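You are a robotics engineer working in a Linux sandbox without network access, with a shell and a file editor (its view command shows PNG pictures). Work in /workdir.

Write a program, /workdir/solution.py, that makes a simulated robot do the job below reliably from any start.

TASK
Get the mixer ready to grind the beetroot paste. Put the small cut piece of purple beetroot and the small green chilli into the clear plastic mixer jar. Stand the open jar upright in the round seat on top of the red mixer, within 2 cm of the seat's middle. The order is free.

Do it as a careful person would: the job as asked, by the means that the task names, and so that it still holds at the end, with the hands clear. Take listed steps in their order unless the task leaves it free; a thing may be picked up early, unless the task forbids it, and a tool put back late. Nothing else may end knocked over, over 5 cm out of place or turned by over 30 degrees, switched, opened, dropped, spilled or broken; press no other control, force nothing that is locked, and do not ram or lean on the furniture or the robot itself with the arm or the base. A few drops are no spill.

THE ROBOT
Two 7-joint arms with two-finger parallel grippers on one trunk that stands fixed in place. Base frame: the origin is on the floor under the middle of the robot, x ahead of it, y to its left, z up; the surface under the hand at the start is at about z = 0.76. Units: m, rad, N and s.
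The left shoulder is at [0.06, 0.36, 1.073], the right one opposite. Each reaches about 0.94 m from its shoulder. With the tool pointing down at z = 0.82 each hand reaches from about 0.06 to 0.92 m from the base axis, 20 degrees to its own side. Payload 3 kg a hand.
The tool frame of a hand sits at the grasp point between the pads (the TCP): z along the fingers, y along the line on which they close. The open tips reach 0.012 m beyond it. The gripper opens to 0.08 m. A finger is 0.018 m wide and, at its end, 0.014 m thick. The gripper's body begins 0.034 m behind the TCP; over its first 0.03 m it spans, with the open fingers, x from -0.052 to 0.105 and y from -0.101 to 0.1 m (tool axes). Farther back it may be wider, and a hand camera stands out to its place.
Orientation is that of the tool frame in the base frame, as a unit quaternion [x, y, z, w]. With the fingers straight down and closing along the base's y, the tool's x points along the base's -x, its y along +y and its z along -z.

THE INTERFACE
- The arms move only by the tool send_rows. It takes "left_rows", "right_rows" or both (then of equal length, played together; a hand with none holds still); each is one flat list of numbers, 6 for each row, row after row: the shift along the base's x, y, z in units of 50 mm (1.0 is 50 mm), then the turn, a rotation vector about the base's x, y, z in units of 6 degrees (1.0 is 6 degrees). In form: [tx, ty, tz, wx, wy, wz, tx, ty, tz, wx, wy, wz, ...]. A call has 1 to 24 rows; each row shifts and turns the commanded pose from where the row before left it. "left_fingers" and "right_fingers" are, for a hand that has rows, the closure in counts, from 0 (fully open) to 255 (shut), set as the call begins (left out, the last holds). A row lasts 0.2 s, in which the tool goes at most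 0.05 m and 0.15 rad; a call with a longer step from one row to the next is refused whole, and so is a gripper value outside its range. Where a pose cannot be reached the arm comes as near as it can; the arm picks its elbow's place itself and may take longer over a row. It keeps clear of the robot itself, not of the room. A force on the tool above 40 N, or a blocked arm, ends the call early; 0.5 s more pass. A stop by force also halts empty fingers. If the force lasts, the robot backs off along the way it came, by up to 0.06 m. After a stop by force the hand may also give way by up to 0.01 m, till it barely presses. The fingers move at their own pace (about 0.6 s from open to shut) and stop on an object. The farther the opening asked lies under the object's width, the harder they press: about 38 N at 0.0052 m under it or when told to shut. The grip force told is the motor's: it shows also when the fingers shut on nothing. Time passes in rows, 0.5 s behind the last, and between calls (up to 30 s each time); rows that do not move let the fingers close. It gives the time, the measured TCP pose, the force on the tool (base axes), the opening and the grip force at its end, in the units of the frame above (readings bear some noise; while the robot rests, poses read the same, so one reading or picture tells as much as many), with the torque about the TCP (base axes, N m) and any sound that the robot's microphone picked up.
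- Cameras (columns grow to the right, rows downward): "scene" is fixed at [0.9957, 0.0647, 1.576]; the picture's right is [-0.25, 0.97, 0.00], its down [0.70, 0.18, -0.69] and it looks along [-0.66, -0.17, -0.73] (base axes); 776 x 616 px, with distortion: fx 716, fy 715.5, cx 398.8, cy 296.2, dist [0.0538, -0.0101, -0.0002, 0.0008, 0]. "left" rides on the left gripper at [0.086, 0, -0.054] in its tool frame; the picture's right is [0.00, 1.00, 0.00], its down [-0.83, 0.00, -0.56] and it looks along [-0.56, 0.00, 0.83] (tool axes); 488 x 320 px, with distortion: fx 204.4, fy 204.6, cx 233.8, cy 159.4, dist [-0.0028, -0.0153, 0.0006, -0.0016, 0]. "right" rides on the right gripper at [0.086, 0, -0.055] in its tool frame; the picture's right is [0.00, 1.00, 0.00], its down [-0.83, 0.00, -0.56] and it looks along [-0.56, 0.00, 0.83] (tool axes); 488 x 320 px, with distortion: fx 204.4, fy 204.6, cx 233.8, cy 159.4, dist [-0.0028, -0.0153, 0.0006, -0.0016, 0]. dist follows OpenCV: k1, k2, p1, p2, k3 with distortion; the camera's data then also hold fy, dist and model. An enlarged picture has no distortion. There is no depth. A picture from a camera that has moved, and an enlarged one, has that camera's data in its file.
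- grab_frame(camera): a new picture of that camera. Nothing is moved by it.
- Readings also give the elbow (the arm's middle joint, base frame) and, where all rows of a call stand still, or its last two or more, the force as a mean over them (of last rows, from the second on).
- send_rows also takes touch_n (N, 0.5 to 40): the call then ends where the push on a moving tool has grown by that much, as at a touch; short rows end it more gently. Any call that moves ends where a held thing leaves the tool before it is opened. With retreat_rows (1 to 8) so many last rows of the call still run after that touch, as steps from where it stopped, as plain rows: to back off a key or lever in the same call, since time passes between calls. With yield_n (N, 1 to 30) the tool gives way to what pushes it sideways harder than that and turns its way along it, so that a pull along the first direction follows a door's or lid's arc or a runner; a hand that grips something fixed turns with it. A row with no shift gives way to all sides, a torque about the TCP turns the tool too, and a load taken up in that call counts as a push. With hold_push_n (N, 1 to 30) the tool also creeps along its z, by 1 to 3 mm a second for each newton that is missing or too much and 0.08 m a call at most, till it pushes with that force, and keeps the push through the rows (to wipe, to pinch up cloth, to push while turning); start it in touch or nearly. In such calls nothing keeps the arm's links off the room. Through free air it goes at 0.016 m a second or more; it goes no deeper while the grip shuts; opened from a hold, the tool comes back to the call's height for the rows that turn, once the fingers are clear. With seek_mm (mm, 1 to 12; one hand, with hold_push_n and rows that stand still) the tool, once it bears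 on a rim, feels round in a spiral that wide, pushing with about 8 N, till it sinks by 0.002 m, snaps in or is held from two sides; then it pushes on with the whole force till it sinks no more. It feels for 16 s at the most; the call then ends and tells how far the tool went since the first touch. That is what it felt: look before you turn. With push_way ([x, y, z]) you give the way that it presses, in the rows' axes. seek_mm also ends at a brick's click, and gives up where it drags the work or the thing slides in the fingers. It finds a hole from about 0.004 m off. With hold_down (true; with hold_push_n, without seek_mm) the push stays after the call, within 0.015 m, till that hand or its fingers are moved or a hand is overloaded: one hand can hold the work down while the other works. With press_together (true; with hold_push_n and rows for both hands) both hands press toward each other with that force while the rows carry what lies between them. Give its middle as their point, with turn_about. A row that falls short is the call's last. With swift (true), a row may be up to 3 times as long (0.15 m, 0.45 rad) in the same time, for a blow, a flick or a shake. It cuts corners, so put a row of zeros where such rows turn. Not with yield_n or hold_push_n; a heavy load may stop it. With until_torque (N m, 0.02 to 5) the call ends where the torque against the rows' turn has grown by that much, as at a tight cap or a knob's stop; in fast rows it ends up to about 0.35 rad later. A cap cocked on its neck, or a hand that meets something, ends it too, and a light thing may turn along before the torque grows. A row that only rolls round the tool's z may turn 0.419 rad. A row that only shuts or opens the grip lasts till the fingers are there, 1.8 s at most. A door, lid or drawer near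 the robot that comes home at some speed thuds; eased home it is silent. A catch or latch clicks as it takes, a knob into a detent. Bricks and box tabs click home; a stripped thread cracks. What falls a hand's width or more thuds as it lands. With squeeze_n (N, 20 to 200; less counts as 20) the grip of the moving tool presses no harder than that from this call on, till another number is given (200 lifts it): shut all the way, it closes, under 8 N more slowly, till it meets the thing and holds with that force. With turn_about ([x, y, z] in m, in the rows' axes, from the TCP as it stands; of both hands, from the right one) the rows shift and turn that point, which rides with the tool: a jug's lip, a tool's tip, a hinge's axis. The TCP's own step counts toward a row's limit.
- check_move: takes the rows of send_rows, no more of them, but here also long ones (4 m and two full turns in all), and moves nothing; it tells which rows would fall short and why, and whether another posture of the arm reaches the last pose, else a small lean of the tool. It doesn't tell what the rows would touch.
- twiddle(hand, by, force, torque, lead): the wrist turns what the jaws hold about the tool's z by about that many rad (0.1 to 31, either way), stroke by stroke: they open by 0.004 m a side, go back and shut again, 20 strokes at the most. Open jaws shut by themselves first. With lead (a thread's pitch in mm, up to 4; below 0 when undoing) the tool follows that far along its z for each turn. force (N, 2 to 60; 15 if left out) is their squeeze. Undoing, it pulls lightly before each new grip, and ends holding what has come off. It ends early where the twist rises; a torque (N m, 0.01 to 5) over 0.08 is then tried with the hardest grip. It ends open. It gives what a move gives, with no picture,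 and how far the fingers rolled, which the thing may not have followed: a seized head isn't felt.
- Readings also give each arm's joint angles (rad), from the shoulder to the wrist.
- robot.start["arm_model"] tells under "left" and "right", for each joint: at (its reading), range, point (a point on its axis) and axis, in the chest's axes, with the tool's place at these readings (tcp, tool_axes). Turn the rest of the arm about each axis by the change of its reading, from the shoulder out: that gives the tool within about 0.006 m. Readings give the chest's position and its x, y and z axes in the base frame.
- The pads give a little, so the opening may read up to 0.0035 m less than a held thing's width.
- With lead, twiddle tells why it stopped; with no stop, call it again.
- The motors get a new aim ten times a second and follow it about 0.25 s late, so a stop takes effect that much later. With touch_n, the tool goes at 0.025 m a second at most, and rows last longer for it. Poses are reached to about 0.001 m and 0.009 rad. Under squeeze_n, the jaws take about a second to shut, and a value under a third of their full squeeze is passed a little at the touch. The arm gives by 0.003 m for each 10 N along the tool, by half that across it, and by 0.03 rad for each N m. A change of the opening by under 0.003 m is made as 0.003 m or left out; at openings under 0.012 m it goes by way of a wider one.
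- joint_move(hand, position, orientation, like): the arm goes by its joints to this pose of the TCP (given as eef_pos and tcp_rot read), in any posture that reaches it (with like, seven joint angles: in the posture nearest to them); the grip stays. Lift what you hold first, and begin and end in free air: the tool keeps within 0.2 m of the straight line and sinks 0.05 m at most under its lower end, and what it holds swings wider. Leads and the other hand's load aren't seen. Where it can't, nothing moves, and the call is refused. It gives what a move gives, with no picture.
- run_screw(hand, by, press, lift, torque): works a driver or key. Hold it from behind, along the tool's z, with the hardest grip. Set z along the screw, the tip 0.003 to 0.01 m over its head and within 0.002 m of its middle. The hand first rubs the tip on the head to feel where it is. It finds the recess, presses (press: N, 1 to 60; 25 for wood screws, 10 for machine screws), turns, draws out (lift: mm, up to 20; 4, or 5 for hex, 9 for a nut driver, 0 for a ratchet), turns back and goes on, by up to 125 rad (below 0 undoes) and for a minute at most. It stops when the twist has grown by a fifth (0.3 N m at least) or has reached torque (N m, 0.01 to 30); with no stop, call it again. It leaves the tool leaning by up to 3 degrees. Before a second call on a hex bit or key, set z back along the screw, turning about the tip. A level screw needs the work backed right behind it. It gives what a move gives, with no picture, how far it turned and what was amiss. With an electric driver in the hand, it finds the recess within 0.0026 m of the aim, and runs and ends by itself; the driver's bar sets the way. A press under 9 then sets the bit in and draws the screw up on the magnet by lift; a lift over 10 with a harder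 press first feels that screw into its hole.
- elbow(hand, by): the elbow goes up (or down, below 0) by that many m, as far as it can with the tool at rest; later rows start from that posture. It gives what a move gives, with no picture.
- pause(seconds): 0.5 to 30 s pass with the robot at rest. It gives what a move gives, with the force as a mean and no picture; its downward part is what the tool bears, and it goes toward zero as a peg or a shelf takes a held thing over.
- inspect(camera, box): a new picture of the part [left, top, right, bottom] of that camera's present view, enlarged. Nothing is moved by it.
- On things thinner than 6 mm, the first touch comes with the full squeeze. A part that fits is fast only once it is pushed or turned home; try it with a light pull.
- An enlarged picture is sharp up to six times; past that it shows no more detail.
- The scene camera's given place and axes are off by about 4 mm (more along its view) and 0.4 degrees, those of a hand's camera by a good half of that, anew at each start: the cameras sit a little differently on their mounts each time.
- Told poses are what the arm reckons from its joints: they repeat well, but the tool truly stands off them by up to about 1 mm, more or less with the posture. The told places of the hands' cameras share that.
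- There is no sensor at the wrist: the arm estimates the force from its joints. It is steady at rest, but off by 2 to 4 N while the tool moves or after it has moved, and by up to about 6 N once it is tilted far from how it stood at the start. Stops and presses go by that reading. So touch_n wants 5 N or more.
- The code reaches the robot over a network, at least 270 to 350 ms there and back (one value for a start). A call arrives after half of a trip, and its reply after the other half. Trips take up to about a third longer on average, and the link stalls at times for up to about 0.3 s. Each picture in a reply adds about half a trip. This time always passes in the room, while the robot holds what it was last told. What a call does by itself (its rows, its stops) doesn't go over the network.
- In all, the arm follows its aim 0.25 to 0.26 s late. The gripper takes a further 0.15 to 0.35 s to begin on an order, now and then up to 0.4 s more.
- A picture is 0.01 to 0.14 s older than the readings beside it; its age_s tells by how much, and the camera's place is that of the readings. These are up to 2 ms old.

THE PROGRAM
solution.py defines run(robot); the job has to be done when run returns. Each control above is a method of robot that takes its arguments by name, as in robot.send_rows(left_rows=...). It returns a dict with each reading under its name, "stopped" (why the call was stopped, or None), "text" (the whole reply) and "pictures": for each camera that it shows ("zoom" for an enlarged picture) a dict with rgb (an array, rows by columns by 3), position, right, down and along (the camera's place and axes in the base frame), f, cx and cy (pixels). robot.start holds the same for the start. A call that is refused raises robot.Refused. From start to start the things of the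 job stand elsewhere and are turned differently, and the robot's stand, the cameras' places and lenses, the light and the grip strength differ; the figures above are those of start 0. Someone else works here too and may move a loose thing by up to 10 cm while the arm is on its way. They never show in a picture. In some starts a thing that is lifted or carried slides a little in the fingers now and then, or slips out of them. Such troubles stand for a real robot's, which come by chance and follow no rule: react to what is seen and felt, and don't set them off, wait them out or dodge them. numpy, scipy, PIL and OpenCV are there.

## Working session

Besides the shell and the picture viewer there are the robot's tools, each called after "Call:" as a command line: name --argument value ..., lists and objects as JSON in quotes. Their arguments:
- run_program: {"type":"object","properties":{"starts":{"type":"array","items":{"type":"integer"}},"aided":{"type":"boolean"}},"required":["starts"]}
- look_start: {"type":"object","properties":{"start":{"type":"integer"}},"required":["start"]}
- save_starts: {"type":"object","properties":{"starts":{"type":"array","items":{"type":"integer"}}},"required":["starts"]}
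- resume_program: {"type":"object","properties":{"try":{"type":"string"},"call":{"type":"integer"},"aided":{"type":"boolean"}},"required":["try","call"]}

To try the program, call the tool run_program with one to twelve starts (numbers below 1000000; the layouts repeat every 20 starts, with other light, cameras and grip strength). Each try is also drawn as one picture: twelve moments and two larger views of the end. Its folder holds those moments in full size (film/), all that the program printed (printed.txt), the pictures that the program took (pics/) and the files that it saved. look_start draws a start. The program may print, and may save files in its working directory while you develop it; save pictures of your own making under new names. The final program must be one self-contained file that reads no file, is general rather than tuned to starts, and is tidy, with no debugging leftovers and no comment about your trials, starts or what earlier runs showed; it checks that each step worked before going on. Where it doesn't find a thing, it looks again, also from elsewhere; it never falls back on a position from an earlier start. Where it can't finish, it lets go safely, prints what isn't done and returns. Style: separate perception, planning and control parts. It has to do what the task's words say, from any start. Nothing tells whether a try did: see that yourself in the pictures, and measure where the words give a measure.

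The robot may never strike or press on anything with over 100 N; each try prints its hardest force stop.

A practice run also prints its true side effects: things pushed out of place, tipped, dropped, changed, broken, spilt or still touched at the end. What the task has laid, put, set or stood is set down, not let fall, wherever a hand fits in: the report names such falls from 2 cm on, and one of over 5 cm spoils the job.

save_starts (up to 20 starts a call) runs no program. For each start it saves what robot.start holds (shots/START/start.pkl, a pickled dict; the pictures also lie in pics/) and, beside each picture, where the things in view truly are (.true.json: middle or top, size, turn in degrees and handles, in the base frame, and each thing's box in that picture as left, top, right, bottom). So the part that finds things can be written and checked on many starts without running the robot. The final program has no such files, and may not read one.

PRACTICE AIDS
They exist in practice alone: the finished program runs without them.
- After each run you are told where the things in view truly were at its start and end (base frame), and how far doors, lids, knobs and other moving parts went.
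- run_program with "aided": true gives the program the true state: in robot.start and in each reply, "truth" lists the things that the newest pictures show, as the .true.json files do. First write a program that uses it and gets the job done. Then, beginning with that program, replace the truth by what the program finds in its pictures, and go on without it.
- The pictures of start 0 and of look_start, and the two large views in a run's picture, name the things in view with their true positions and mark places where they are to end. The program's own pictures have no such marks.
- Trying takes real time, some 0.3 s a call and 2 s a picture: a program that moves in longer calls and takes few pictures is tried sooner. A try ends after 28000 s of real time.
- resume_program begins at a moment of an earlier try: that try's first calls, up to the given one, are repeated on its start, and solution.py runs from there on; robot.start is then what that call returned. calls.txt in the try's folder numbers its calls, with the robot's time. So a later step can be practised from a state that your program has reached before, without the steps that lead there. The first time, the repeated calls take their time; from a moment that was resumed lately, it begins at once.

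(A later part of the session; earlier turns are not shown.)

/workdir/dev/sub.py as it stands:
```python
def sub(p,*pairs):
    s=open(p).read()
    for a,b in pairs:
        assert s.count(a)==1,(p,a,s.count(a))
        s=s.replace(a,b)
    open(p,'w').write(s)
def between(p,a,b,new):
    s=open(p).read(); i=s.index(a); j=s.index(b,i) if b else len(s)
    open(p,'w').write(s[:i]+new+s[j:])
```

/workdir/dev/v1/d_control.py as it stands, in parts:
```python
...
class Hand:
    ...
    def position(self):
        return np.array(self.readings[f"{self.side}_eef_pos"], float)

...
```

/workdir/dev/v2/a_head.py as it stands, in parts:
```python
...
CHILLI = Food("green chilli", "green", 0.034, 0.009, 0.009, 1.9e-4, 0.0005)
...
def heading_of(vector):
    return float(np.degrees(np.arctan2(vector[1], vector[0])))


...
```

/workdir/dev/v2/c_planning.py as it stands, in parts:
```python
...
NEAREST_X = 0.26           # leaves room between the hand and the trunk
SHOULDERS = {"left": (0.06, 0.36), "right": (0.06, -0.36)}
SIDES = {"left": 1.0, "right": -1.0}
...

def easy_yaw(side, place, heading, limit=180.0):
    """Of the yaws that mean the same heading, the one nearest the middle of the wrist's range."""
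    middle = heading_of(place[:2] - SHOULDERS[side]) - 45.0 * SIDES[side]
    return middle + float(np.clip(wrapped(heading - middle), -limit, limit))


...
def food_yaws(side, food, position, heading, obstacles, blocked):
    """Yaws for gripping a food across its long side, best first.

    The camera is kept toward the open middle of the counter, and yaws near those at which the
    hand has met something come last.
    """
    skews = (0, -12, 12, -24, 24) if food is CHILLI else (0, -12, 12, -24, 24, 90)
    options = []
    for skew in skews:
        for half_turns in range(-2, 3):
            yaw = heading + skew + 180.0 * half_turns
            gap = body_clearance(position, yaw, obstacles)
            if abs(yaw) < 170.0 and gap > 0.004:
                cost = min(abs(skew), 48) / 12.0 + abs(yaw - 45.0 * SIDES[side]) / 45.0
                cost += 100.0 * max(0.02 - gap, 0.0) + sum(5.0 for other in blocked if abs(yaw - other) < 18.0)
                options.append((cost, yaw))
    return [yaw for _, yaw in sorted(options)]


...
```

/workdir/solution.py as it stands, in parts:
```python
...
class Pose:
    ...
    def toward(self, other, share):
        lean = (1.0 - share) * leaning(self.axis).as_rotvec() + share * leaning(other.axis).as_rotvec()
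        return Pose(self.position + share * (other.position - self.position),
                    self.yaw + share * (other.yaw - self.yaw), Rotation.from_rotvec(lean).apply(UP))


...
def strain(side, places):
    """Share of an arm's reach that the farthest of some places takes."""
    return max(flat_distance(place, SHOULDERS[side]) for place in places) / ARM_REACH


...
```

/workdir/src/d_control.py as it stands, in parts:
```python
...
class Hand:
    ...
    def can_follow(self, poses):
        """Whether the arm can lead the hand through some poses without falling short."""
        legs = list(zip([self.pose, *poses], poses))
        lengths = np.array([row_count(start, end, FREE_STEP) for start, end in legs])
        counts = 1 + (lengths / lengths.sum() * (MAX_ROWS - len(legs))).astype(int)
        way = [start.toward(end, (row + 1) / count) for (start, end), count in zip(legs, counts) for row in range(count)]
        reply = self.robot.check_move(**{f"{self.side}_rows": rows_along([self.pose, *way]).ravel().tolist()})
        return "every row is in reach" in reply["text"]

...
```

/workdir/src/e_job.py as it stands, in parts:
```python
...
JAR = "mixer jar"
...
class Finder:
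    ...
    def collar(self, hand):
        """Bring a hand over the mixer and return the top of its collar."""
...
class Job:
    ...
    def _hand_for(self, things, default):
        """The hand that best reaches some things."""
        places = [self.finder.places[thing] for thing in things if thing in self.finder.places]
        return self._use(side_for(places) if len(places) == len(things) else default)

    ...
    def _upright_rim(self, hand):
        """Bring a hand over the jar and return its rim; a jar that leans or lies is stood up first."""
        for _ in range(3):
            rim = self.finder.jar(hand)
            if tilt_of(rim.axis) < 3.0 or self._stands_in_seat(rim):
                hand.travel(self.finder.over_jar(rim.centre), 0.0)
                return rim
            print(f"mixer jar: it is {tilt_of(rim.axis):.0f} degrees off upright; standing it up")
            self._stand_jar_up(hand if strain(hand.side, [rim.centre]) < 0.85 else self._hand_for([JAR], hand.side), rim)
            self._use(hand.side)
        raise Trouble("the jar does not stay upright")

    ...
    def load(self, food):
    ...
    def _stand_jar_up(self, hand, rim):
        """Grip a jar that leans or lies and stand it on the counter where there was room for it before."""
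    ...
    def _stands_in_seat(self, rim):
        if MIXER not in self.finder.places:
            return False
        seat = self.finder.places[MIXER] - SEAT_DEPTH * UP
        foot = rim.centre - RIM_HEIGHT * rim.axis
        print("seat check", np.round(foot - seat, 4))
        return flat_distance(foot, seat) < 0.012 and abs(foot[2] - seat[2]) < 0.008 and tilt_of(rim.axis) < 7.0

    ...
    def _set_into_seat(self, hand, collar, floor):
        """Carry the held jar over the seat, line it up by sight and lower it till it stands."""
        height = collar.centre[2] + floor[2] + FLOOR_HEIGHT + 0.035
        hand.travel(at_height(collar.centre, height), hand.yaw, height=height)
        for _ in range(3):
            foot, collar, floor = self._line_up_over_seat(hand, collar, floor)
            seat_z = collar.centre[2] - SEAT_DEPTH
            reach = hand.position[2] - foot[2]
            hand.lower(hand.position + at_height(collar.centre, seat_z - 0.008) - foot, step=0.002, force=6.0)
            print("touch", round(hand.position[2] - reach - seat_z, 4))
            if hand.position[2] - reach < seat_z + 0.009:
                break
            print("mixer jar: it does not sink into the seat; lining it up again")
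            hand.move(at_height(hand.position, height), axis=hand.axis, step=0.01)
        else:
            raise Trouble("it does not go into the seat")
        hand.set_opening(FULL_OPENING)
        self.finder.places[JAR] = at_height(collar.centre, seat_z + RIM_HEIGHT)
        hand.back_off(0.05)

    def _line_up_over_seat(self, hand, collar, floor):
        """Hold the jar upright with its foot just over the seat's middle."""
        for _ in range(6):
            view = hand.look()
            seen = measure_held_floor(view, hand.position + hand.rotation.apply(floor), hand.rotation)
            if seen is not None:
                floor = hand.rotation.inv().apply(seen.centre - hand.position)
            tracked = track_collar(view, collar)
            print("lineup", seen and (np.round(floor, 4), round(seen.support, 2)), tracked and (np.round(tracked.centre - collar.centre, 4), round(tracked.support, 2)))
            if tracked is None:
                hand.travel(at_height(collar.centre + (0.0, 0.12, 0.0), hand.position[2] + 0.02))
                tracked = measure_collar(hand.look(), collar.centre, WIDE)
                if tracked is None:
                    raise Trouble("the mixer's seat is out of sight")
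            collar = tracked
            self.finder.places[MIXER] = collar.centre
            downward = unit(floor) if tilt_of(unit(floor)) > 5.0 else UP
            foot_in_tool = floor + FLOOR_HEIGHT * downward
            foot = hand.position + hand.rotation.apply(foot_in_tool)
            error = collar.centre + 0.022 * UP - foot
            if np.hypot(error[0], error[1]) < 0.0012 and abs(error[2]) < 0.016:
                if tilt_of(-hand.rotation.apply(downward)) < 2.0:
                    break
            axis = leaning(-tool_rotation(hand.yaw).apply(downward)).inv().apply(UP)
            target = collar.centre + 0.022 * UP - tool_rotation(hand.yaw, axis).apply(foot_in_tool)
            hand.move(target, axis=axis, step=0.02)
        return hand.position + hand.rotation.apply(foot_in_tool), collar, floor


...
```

```bash
cd /workdir && python3 - <<'EOF'
import sys; sys.path[:0]=['dev']
from sub import sub, between
sub('src/c_planning.py',
('''def easy_yaw(side, place, heading, limit=180.0):
    """Of the yaws that mean the same heading, the one nearest the middle of the wrist's range."""
    middle = heading_of(place[:2] - SHOULDERS[side]) - 45.0 * SIDES[side]
''','''def middle_yaw(side, place):
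    """The yaw at which the wrist is in the middle of its range."""
    return heading_of(place[:2] - SHOULDERS[side]) - 45.0 * SIDES[side]


def easy_yaw(side, place, heading, limit=180.0):
    """Of the yaws that mean the same heading, the one nearest the middle of the wrist's range."""
    middle = middle_yaw(side, place)
'''),
('''    skews = (0, -12, 12, -24, 24) if food is CHILLI else (0, -12, 12, -24, 24, 90)
''','''    skews = (0, -12, 12, -24, 24, *((-36, 36, -48, 48) if food is CHILLI else (90, 78, 102, 66, 114)))
'''),
('''            if abs(yaw) < 170.0 and gap > 0.004:
                cost = min(abs(skew), 48) / 12.0 + abs(yaw - 45.0 * SIDES[side]) / 45.0
''','''            if abs(yaw - middle_yaw(side, position)) < WRIST_RANGE and gap > 0.004:
                cost = skews.index(skew) / 2.0 + abs(yaw - 45.0 * SIDES[side]) / 45.0
'''),
('''SHOULDERS = {''','''WRIST_RANGE = 175.0        # degrees of yaw to either side of the wrist's middle
SHOULDERS = {'''))
sub('src/e_job.py',
('''        print("seat check", np.round(foot - seat, 4))
''',''),
('''            print("touch", round(hand.position[2] - reach - seat_z, 4))
''',''),
('''            print("lineup", seen and (np.round(floor, 4), round(seen.support, 2)), tracked and (np.round(tracked.centre - collar.centre, 4), round(tracked.support, 2)))
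''',''))
EOF
grep -h "check_move.*_pick_food" runs/00[78]_*/log.txt | cut -c1-200 | head -20; grep -n "_close_on_food/move" runs/008_start2[0-3]/log.txt | head; python3 - <<'EOF'
import pickle
s=pickle.load(open('/workdir/shots/0/start.pkl','rb'))
for side in ('left','right'):
    m=s['arm_model'][side]
    print(side,[ (j['range']) for j in (m['joints'] if 'joints' in m else m)][-1:], s[side+'_joint angles'], s[side+'_eef_pos'])
EOF
```

```text
  #17 check_move  load/_pick_food/can_reach every row is in reach
  #50 check_move  load/_pick_food/can_reach every row is in reach
  #60 check_move  load/_pick_food/can_reach every row is in reach
  #17 check_move  load/_pick_food/can_reach every row is in reach
  #50 check_move  load/_pick_food/can_reach every row is in reach
  #17 check_move  load/_pick_food/can_reach every row is in reach
  #50 check_move  load/_pick_food/can_reach every row is in reach
  #17 check_move  load/_pick_food/can_reach every row is in reach
  #51 check_move  load/_pick_food/can_reach every row is in reach
  #17 check_move  load/_pick_food/can_reach every row is in reach
  #50 check_move  load/_pick_food/can_reach every row is in reach
  #17 check_move  load/_pick_food/can_reach every row is in reach
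  #50 check_move  load/_pick_food/can_reach every row is in reach
  #17 check_move  load/_pick_food/can_reach every row is in reach
  #51 check_move  load/_pick_food/can_reach every row is in reach
  #61 check_move  load/_pick_food/can_reach every row is in reach
  #17 check_move  load/_pick_food/can_reach every row is in reach
  #50 check_move  load/_pick_food/can_reach every row is in reach
  #17 check_move  load/_pick_food/can_reach every row is in reach
  #50 check_move  load/_pick_food/can_reach every row is in reach
runs/008_start20/log.txt:21:  #19 t36 l [0.5806, 0.2004, 0.9499] o0.0302 F[0.0, -1.2, 2.9] _pick_food/_close_on_food/move  
runs/008_start20/log.txt:27:  #25 t51 l [0.581, 0.2003, 0.7801] o0.0302 F[-2.0, 0.6, 0.9] _pick_food/_close_on_food/move  
runs/008_start20/log.txt:56:  #52 t93 l [0.5829, 0.1609, 0.9492] o0.022 F[0.7, 0.6, 2.4] _pick_food/_close_on_food/move  
runs/008_start21/log.txt:21:  #19 t36 l [0.6313, 0.1487, 0.9503] o0.0304 F[-1.0, -0.3, 1.0] _pick_food/_close_on_food/move  
runs/008_start21/log.txt:27:  #25 t51 l [0.6314, 0.1487, 0.7801] o0.0304 F[0.3, -0.2, 1.1] _pick_food/_close_on_food/move  
runs/008_start21/log.txt:56:  #52 t93 l [0.6337, 0.1087, 0.9508] o0.022 F[-0.7, -0.2, 0.3] _pick_food/_close_on_food/move  
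runs/008_start22/log.txt:21:  #19 t35 l [0.6819, 0.0975, 0.9494] o0.0304 F[1.7, 0.2, -0.8] _pick_food/_close_on_food/move  
runs/008_start22/log.txt:28:  #26 t51 l [0.6807, 0.0982, 0.7802] o0.0304 F[0.9, -1.1, -0.5] _pick_food/_close_on_food/move  
runs/008_start22/log.txt:57:  #53 t90 l [0.6839, 0.0594, 0.9506] o0.0221 F[-0.5, 0.6, -0.3] _pick_food/_close_on_food/move  
runs/008_start23/log.txt:21:  #19 t36 l [0.6818, 0.1478, 0.9503] o0.0307 F[-0.4, -0.7, -0.3] _pick_food/_close_on_food/move  Traceback (most recent call last):
  File "<stdin>", line 5, in <module>
TypeError: string indices must be integers, not 'str'
```

```bash
cd /workdir && python3 - <<'EOF'
import sys; sys.path[:0]=['dev']
from sub import sub, between
sub('src/c_planning.py',
('''                cost = skews.index(skew) / 2.0 + abs(yaw - 45.0 * SIDES[side]) / 45.0
''','''                cost = min(abs(skew), 48 + abs(skew - 90)) / 12.0 + abs(yaw - 45.0 * SIDES[side]) / 45.0
'''),
('''WRIST_RANGE = 175.0        # degrees of yaw to either side of the wrist's middle''','''YAW_RANGE = 200.0          # degrees to either side of the wrist's middle, beyond which no posture helps'''),
('< WRIST_RANGE and','< YAW_RANGE and'))
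EOF
dev/build.sh final; python3 -m pyflakes solution.py 2>&1 | head; awk 'length>120{print FILENAME": "FNR": "length}' solution.py; python3 - <<'EOF'
import re,ast
s=open('/workdir/solution.py').read(); t=ast.parse(s)
names=[n.name for n in ast.walk(t) if isinstance(n,(ast.FunctionDef,ast.ClassDef))]+[x.id for n in t.body if isinstance(n,ast.Assign) for tg in n.targets for x in ast.walk(tg) if isinstance(x,ast.Name)]
print([n for n in set(names) if len(re.findall(r'\b'+n+r'\b',s))<2])
EOF
cat dev/fault.sh; cat dev/rep.sh
```

```text
1459 solution.py
python3.13: No module named pyflakes
solution.py: 856: 121
solution.py: 1190: 121
[]
#!/bin/bash
# usage: fault.sh SEED "jar kinds" "food kinds"
cd /workdir; { cat src/[a-e]_*.py dev/tail.py dev/exp_fault.py; echo "SEED = $1"; echo "PLAN = '$2'.split()"; echo "FPLAN = '$3'.split()"; } > solution.py; python3 -m py_compile solution.py
#!/bin/bash
for d in /workdir/runs/$1_*; do echo == $(basename $d); grep -v -E "^(  #|lineup|touch|DBG)" $d/log.txt | cut -c1-190; done
```

```bash
cd /workdir && python3 - <<'EOF'
import sys; sys.path[:0]=['dev']
from sub import sub
sub('src/d_control.py',
('''        way = [start.toward(end, (row + 1) / count) for (start, end), count in zip(legs, counts) for row in range(count)]
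''','''        way = [start.toward(end, (row + 1) / count)
               for (start, end), count in zip(legs, counts) for row in range(count)]
'''))
sub('src/e_job.py',
('''            self._stand_jar_up(hand if strain(hand.side, [rim.centre]) < 0.85 else self._hand_for([JAR], hand.side), rim)
''','''            helper = hand if strain(hand.side, [rim.centre]) < 0.85 else self._hand_for([JAR], hand.side)
            self._stand_jar_up(helper, rim)
'''))
EOF
dev/build.sh final; awk 'length>120{print FILENAME": "FNR": "length}' solution.py; grep -n "print(" solution.py; grep -n "YAW_RANGE\|skew" solution.py; mkdir -p dev/v3 && cp src/*.py dev/v3/; dev/build.sh
```

```text
1461 solution.py
1148:                print(f"{name_of(thing)}: {trouble}")
1169:                print(f"while clearing the {hand.side} hand: {trouble}")
1190:            print(f"mixer jar: it is {tilt_of(rim.axis):.0f} degrees off upright; standing it up")
1220:        print(f"the {food.name} is in the jar")
1235:            print(f"{food.name}: {outcome}; looking again")
1373:            print("mixer jar: it is on the mixer but was not set down well; taking it off")
1381:        print("the jar stands in the mixer's seat")
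1401:            print("mixer jar: the grip missed; looking again")
1416:            print("mixer jar: it does not sink into the seat; lining it up again")
1459:        print(f"Not done: the {name_of(thing)} is not in the {'seat' if thing == JAR else 'jar'}")
1461:        print("Done: the jar stands in the mixer's seat with the beetroot and the chilli in it")
580:YAW_RANGE = 200.0          # degrees to either side of the wrist's middle, beyond which no posture helps
690:    skews = (0, -12, 12, -24, 24, *((-36, 36, -48, 48) if food is CHILLI else (90, 78, 102, 66, 114)))
692:    for skew in skews:
694:            yaw = heading + skew + 180.0 * half_turns
696:            if abs(yaw - middle_yaw(side, position)) < YAW_RANGE and gap > 0.004:
697:                cost = min(abs(skew), 48 + abs(skew - 90)) / 12.0 + abs(yaw - 45.0 * SIDES[side]) / 45.0
735:    return [Pose(position, easy_yaw(side, position, heading + flip), direction(heading, tilt - skew))
736:            for flip, skew in ((0.0, 55.0), (0.0, 63.0), (180.0, 68.0), (0.0, 45.0))]
1244:        skew = np.radians(yaw - patch.heading)
1245:        span = food.width * abs(np.cos(skew)) + min(food.length * abs(np.sin(skew)), food.length)
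1497 solution.py
```

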